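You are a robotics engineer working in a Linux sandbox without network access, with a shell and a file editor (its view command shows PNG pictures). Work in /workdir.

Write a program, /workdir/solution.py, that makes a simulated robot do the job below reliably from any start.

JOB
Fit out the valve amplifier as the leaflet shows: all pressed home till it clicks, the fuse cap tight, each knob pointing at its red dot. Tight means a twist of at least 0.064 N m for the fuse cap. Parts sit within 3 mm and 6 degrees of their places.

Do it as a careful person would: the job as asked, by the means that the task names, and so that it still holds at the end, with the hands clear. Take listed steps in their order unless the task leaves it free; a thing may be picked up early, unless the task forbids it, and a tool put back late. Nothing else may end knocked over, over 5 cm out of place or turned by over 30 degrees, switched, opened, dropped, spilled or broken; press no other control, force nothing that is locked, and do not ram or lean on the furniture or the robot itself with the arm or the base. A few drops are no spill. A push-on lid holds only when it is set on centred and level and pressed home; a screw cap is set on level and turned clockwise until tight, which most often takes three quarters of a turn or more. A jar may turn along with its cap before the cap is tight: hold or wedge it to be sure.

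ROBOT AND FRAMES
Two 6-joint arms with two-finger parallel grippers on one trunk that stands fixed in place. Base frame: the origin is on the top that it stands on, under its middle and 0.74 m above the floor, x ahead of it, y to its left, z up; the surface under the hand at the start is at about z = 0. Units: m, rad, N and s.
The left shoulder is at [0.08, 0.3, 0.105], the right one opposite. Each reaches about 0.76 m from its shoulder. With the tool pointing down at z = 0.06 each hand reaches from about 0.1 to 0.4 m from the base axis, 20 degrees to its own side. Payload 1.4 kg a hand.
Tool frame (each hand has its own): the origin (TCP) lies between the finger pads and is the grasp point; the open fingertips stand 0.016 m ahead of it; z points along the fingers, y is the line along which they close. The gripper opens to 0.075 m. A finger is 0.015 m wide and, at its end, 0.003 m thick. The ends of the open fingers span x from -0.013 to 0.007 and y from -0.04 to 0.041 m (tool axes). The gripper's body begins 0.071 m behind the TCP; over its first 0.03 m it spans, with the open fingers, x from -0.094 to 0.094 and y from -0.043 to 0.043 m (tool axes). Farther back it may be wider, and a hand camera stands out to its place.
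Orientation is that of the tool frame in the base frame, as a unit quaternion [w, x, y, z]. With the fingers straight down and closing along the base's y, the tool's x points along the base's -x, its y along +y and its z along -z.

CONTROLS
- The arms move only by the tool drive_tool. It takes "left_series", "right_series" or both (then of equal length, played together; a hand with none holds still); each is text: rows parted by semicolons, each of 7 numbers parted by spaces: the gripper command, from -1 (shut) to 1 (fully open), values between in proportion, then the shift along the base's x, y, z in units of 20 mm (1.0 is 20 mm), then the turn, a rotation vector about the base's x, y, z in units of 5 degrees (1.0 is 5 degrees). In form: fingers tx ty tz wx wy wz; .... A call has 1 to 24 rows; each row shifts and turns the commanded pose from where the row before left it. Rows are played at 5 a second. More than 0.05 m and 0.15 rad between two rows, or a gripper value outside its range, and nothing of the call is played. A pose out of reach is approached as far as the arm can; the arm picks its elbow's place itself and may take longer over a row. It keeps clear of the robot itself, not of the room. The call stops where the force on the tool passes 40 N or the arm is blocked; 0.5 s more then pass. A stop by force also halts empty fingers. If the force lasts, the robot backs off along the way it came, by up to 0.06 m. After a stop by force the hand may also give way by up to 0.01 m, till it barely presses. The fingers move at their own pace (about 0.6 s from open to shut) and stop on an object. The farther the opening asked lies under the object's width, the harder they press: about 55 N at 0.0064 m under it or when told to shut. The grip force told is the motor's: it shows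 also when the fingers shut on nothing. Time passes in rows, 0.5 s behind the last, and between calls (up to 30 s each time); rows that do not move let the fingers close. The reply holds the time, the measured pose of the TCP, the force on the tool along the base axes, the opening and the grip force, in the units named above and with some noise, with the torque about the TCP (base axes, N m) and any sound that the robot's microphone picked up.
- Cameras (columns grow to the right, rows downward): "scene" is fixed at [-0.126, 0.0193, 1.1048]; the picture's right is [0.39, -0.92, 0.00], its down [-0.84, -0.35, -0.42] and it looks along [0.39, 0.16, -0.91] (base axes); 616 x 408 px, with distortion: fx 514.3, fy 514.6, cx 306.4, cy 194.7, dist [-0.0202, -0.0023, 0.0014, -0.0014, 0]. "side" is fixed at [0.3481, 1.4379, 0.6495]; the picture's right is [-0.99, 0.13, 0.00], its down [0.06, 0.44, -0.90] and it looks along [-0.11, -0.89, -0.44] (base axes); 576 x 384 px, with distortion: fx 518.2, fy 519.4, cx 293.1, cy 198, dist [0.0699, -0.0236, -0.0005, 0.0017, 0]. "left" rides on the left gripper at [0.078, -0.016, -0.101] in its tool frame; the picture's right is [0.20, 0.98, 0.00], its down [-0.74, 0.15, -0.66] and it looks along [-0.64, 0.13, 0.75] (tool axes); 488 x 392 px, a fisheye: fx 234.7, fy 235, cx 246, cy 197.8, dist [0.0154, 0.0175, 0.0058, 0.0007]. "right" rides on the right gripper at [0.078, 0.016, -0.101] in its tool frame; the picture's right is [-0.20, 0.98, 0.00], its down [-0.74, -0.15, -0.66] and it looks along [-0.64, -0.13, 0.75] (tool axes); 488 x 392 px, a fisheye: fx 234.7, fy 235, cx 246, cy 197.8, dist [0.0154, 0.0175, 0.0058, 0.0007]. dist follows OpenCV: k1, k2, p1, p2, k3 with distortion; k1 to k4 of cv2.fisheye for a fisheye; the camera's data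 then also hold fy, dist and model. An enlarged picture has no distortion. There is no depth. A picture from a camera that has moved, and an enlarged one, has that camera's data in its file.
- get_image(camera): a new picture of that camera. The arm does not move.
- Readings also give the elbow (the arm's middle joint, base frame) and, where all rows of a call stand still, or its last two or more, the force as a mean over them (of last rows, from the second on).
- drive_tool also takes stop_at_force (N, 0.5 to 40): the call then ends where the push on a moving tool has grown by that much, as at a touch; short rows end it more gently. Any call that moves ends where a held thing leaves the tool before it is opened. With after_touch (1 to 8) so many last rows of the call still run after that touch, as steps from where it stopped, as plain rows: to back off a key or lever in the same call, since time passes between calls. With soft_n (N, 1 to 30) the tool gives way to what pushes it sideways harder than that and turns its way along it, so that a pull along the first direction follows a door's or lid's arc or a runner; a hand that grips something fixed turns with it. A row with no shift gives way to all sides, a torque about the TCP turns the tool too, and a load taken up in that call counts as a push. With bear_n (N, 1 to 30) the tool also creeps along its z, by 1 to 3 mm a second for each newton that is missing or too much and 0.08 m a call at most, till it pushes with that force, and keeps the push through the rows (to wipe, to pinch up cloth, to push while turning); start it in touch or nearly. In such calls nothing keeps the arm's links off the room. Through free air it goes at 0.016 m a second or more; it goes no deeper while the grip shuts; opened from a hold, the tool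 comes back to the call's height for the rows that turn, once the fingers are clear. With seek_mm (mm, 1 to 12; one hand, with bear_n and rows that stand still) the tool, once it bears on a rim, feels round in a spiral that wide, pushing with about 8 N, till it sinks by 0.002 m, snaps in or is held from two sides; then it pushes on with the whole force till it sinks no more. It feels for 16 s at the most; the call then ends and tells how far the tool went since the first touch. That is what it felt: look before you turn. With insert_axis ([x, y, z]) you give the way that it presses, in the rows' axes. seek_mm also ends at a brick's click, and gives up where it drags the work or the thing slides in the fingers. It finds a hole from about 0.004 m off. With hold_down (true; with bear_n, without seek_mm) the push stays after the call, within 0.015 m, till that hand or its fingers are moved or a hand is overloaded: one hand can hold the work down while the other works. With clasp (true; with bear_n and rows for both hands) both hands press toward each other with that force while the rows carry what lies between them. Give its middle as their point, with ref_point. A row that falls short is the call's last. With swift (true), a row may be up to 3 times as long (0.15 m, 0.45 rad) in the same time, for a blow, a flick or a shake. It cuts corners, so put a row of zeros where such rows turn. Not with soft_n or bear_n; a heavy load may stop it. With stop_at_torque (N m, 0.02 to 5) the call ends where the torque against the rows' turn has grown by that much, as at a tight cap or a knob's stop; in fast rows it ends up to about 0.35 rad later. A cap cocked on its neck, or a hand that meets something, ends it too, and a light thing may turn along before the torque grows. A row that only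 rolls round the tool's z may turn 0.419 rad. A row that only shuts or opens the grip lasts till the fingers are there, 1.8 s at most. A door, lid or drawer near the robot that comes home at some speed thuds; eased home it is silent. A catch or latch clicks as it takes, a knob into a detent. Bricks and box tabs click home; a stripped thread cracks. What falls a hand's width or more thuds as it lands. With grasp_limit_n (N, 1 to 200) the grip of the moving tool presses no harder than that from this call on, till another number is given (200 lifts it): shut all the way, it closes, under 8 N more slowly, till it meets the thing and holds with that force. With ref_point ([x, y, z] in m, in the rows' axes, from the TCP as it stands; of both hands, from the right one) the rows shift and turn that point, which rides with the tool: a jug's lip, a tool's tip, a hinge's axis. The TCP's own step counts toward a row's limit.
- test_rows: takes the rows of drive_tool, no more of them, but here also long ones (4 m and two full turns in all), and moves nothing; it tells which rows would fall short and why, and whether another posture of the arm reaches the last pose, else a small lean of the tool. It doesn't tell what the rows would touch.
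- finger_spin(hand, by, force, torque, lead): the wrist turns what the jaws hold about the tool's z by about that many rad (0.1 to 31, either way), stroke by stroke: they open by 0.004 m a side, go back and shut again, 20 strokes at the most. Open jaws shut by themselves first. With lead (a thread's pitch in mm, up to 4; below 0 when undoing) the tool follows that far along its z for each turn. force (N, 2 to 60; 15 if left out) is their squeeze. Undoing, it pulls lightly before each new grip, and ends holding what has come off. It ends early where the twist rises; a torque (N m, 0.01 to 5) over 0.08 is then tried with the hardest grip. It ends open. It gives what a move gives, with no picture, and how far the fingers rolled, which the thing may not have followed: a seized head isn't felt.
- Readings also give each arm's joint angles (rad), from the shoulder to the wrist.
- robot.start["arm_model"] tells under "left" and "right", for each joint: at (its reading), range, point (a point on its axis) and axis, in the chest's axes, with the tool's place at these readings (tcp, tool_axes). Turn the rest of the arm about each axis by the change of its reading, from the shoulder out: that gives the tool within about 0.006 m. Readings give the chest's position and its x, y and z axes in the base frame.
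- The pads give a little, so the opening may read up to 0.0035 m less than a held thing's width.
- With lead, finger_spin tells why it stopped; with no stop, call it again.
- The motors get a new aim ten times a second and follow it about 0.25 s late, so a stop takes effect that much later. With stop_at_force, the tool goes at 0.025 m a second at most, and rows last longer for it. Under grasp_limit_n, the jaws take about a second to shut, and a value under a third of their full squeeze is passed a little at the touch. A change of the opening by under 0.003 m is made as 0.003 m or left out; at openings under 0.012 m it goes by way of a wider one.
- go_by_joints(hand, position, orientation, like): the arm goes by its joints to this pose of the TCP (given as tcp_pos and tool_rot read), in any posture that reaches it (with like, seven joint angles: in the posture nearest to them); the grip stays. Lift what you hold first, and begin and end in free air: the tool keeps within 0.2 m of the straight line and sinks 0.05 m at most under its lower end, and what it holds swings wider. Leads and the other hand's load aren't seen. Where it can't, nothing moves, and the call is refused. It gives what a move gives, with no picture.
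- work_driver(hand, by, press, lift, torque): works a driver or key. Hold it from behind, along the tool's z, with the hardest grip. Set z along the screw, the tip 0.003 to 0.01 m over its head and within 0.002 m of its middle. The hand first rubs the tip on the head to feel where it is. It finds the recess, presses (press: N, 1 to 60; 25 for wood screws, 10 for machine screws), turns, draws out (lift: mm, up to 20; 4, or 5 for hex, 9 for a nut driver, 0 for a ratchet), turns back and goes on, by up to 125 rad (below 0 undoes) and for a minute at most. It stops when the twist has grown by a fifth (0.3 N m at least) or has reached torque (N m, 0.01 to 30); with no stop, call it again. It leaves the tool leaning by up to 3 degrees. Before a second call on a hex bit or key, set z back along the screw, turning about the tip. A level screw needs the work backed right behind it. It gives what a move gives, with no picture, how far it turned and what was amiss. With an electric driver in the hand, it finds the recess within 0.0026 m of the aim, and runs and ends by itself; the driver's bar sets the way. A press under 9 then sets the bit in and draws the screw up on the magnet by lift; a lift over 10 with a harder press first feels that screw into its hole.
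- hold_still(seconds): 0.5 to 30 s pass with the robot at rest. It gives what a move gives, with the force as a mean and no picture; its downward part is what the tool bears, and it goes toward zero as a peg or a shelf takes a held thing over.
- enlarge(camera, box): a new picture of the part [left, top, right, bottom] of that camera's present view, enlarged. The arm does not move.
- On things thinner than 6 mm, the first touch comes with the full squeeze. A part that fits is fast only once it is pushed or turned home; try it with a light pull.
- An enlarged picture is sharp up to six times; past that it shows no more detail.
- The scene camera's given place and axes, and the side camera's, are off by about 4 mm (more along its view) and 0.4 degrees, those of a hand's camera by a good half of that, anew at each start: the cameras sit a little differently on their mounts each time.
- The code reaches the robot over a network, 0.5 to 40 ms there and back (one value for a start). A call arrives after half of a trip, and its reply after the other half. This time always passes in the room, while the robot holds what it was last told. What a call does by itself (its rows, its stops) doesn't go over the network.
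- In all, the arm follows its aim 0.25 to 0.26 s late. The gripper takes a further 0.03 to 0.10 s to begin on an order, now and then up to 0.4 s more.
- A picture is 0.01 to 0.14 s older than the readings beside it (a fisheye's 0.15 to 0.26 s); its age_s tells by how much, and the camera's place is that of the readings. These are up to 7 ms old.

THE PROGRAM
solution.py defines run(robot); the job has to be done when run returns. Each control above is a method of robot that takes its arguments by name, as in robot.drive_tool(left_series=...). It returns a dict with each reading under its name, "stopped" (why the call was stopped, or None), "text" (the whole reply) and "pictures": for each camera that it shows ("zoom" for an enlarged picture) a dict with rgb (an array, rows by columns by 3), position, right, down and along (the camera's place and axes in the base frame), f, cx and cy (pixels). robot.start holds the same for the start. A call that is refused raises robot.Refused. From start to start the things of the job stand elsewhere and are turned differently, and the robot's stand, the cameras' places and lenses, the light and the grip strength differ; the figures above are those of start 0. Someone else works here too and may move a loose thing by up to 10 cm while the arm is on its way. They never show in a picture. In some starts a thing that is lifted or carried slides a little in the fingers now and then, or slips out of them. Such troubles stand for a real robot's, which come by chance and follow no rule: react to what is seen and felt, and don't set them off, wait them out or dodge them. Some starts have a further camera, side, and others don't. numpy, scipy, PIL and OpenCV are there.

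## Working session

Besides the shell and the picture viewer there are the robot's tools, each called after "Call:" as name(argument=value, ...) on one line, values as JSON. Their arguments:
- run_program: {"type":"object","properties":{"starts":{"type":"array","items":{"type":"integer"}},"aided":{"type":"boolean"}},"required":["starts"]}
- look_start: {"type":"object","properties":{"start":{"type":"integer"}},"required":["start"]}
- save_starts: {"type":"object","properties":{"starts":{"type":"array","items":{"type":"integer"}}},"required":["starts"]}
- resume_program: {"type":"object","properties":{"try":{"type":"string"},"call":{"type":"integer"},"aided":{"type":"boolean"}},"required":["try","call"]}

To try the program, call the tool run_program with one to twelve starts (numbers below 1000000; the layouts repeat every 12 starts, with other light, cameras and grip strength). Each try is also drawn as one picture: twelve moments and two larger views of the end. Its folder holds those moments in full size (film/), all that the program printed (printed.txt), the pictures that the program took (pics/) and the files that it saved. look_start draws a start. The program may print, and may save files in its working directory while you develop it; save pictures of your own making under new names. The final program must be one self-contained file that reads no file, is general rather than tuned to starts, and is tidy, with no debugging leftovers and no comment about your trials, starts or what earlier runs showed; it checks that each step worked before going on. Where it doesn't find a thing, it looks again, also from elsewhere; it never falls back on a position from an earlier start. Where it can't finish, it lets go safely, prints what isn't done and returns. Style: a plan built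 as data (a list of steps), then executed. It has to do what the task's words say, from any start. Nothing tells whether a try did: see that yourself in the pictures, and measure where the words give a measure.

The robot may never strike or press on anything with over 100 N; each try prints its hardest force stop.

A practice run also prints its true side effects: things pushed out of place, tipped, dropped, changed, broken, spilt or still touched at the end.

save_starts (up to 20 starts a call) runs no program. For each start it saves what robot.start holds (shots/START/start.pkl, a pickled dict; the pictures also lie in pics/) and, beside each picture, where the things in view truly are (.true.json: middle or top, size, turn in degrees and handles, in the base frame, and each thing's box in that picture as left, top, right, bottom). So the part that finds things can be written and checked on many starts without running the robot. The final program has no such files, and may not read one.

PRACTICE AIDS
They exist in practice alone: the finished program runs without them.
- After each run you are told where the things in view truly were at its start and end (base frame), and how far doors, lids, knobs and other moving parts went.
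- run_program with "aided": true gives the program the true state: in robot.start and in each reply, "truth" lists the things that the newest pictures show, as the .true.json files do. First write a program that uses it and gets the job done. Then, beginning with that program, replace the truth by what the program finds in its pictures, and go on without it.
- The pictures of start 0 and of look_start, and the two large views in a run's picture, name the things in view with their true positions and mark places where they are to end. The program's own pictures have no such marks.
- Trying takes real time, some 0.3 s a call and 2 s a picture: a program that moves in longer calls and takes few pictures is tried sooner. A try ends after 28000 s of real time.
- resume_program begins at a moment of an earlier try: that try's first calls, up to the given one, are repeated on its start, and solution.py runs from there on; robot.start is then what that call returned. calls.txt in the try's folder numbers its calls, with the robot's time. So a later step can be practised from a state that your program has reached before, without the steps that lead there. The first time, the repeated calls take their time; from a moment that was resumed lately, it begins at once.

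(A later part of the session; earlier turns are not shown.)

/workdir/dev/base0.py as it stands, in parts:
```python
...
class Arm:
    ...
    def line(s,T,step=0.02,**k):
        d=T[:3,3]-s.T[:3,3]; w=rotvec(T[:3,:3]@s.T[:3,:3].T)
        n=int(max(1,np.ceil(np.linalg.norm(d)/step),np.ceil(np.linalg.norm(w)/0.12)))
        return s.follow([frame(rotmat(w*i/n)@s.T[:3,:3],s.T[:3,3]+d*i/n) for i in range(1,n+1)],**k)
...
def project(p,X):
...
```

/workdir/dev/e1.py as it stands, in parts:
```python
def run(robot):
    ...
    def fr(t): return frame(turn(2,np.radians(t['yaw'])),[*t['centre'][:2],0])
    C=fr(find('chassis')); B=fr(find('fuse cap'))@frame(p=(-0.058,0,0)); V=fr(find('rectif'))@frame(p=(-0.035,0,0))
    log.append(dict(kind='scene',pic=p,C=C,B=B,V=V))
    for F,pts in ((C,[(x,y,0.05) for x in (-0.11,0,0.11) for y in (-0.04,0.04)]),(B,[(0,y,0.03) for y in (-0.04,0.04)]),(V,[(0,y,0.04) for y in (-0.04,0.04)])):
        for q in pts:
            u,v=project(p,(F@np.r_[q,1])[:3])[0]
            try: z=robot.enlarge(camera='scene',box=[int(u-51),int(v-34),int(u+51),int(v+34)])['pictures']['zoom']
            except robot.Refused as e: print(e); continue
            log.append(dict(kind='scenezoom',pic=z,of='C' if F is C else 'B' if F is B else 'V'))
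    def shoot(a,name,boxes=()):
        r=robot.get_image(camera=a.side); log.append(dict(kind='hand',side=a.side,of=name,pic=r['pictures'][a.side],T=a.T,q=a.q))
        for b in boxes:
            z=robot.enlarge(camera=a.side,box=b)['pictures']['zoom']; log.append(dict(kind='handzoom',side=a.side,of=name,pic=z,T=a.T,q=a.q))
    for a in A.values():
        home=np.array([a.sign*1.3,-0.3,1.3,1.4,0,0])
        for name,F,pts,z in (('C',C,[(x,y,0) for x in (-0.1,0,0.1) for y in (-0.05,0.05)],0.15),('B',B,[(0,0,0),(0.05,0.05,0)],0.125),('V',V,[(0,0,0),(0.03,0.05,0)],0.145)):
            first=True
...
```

```bash
cd /workdir; cat > dev/mont.py <<'E'
import numpy as np, cv2
def mont(ims,cols=4,out='/tmp/a.png',size=None,labels=None):
    if size: ims=[cv2.resize(i,size,interpolation=cv2.INTER_AREA) for i in ims]
    h=max(i.shape[0] for i in ims); w=max(i.shape[1] for i in ims); rows=(len(ims)+cols-1)//cols
    W=np.zeros((rows*h,cols*w,3),np.uint8)
    for k,i in enumerate(ims):
        if i.ndim==2: i=np.dstack([i]*3)
        y,x=k//cols*h,k%cols*w
        W[y:y+i.shape[0],x:x+i.shape[1]]=np.clip(i,0,255)
        if labels is not None: cv2.putText(W,str(labels[k]),(x+3,y+14),0,0.5,(0,255,255),1,cv2.LINE_AA)
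    cv2.imwrite(out,W[:,:,::-1])
E
cd dev; python3 -c "
import pickle
from mont import *
L=pickle.load(open('../runs/007_start7/log.pkl','rb'))
H=[(i,l) for i,l in enumerate(L) if l['kind']=='hand']
print([(i,l['side'][0],l['of']) for i,l in H])
s=[0,1,2,4,6,7,10,11,12,13,24,26]
mont([H[i][1]['pic']['rgb'] for i in s],labels=[H[i][0] for i in s])
"
```

```text
[(11, 'l', 'C'), (14, 'l', 'C'), (17, 'l', 'C'), (20, 'l', 'C'), (23, 'l', 'C'), (26, 'l', 'C'), (29, 'l', 'C'), (32, 'l', 'C'), (35, 'l', 'C'), (38, 'l', 'C'), (41, 'l', 'V'), (44, 'l', 'V'), (47, 'l', 'V'), (50, 'l', 'V'), (53, 'l', 'F0.0749'), (55, 'l', 'F0.0401'), (57, 'l', 'F0.0199'), (59, 'l', 'F0'), (61, 'r', 'C'), (64, 'r', 'C'), (67, 'r', 'C'), (70, 'r', 'B'), (73, 'r', 'B'), (76, 'r', 'B'), (79, 'r', 'B'), (82, 'r', 'F0.0749'), (84, 'r', 'F0.0401'), (86, 'r', 'F0.0199'), (88, 'r', 'F0')]
```

View /tmp/a.png

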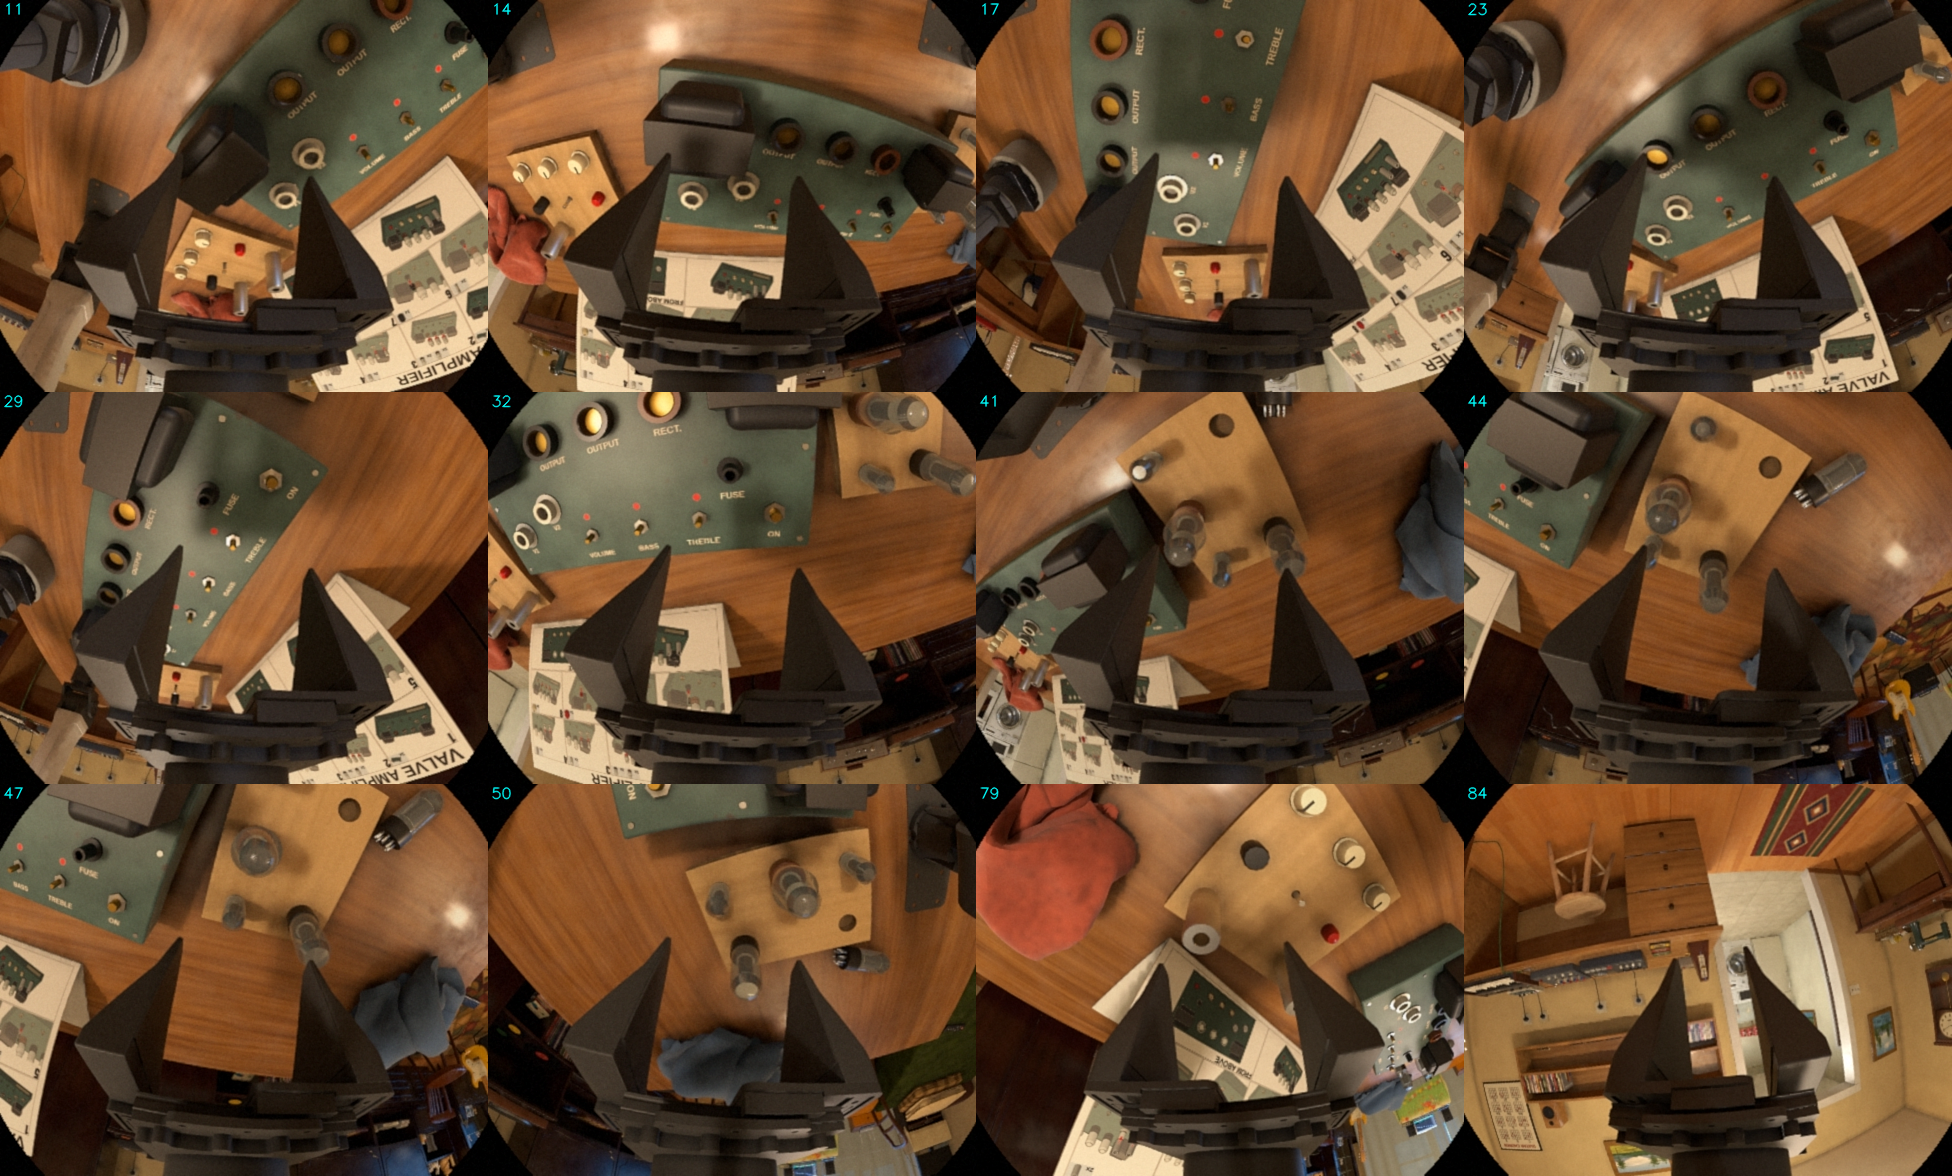

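```bash
cd /workdir/dev; python3 -c "
import pickle
from mont import *
L=pickle.load(open('../runs/007_start7/log.pkl','rb'))
s=[33,34,30,18,45,46,71,74,77,54,56,60]
mont([L[i]['pic']['rgb'] for i in s],labels=s)
print([L[i]['pic']['f'] for i in s])
"
```

```text
[498.3, 500.7, 498.3, 498.3, 498.3, 500.7, 498.3, 498.3, 498.3, 657.6, 657.6, 657.6]
```

View /tmp/a.png

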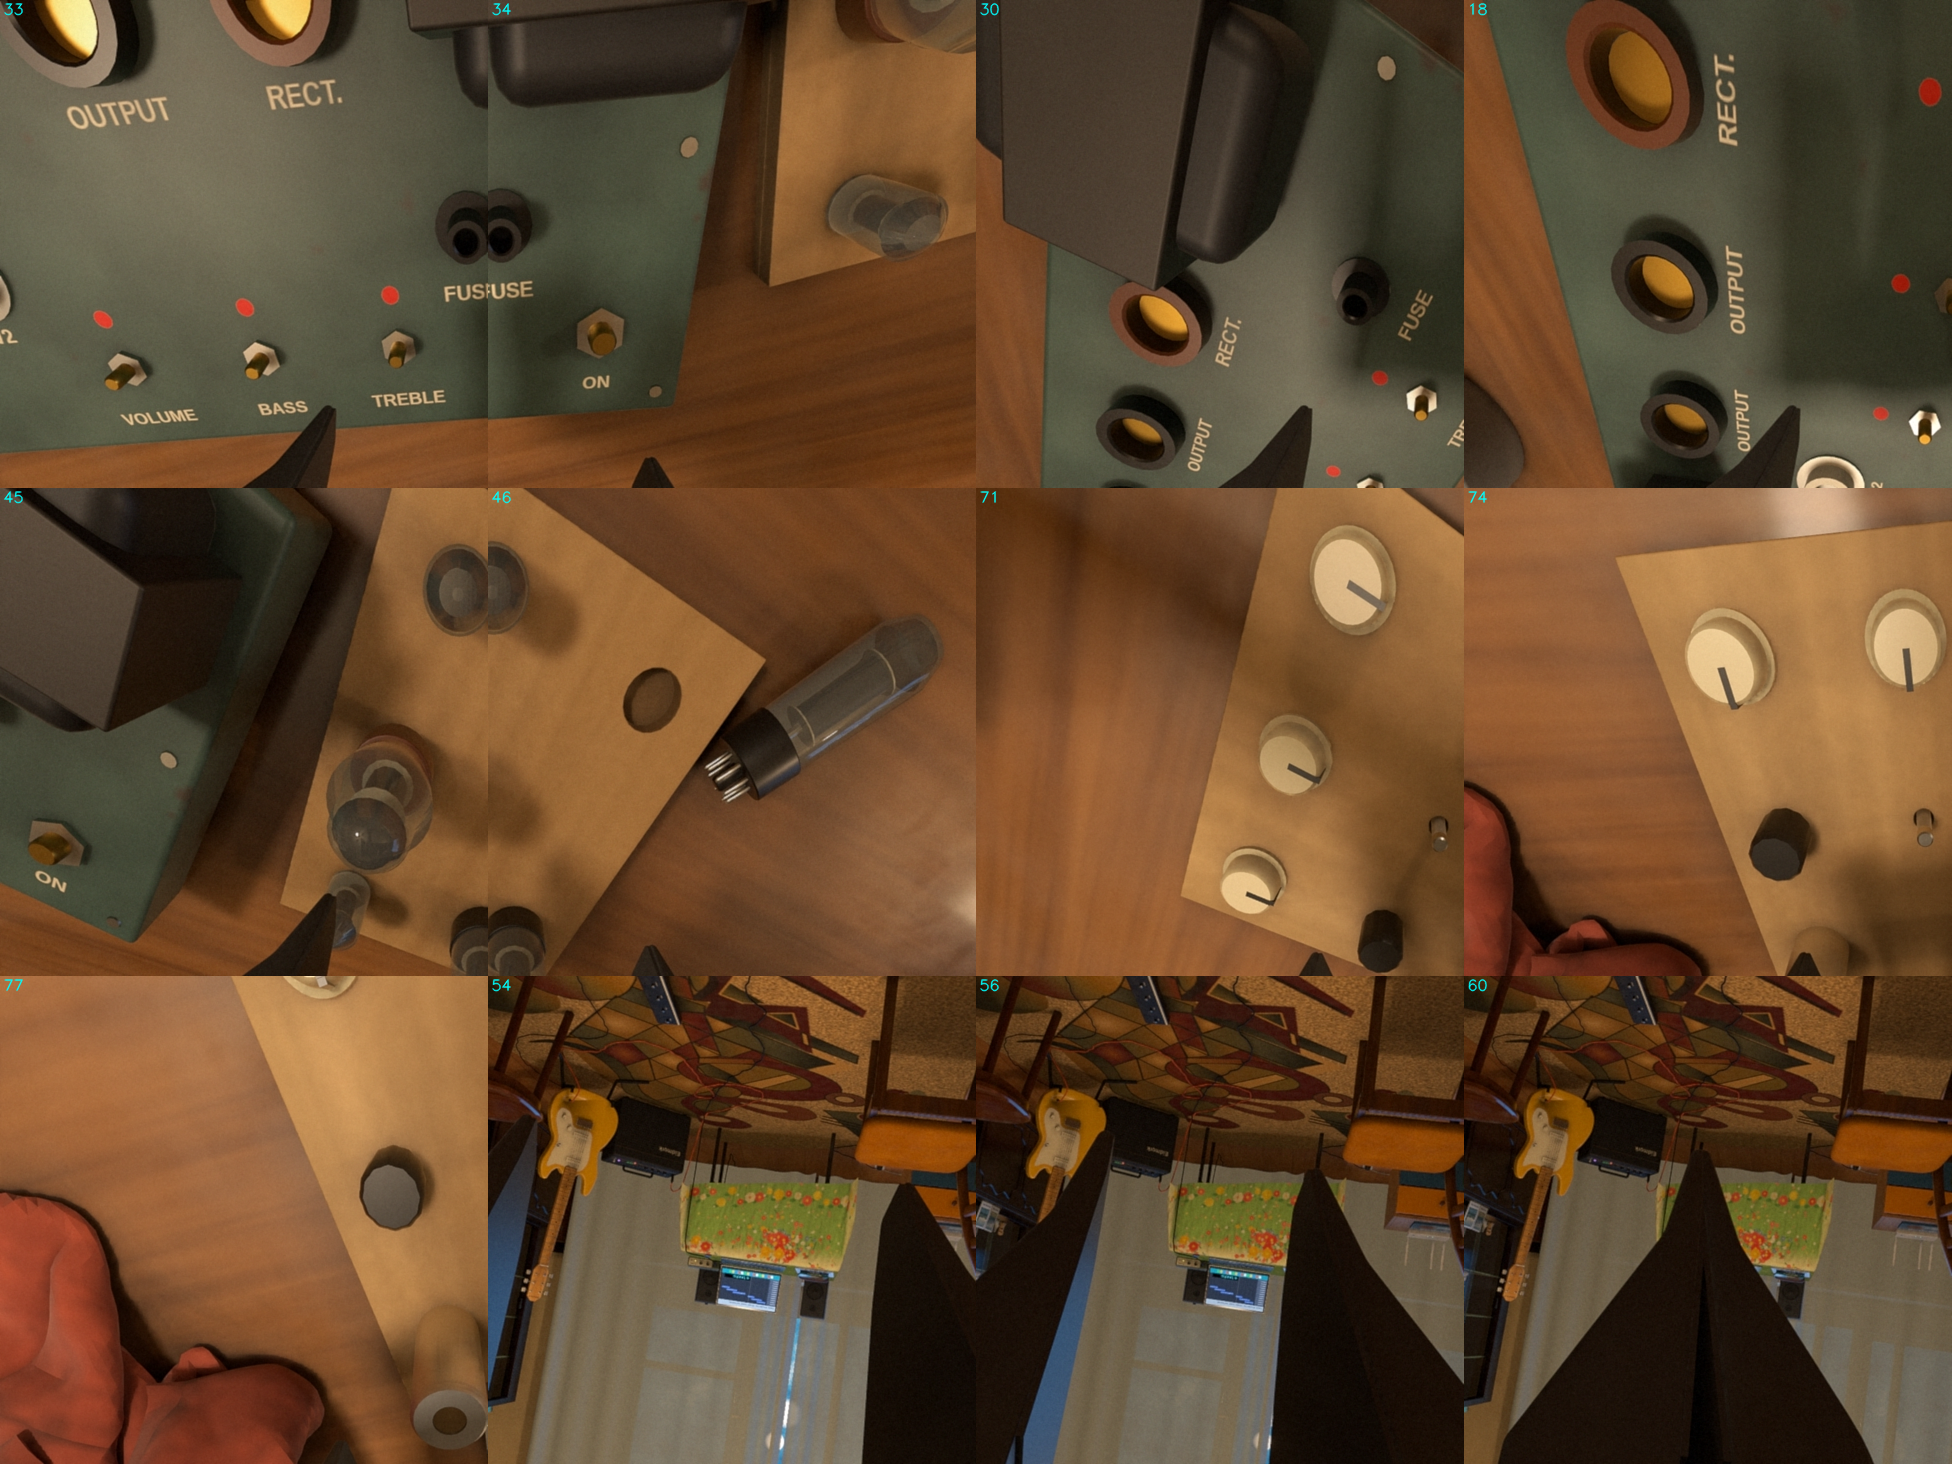

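```bash
cd /workdir/dev; cat > ortho.py <<'E'
import pickle
from mont import *
from base0 import *
def ortho(pics,F,z,half,res):
    xs=np.arange(-half[0],half[0],res); ys=np.arange(half[1],-half[1],-res)
    X,Y=np.meshgrid(xs,ys); P=np.c_[X.ravel(),Y.ravel(),np.full(X.size,z)]@F[:3,:3].T+F[:3,3]
    acc=np.zeros(X.shape+(3,)); W=np.zeros(X.shape)+1e-9
    for p in pics:
        uv=project(p,P).astype(np.float32).reshape(X.shape+(2,)); h,w=p['rgb'].shape[:2]
        m=(uv[...,0]>1)&(uv[...,0]<w-2)&(uv[...,1]>1)&(uv[...,1]<h-2)
        acc+=cv2.remap(p['rgb'],uv[...,0],uv[...,1],cv2.INTER_LINEAR)*m[...,None]; W+=m
    return (acc/W[...,None]).astype(np.uint8)
if __name__=='__main__':
    L=pickle.load(open('../runs/007_start7/log.pkl','rb'))
    o=ortho([l['pic'] for l in L if l['kind']=='scenezoom'],L[0]['C'],0.05,(0.19,0.11),0.00025)
    o=np.clip(o*1.4,0,255).astype(np.uint8)
    for x in range(-180,181,20): cv2.putText(o,str(x),(int((x+190)*4)-10,12),0,0.4,(0,255,255)); cv2.line(o,(int((x+190)*4),14),(int((x+190)*4),30),(0,255,255))
    for y in range(-100,101,20): cv2.putText(o,str(y),(0,int((110-y)*4)),0,0.4,(0,255,255)); cv2.line(o,(25,int((110-y)*4)),(45,int((110-y)*4)),(0,255,255))
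    mont([o],1)
E
python3 ortho.py
```

```text
(no output)
```

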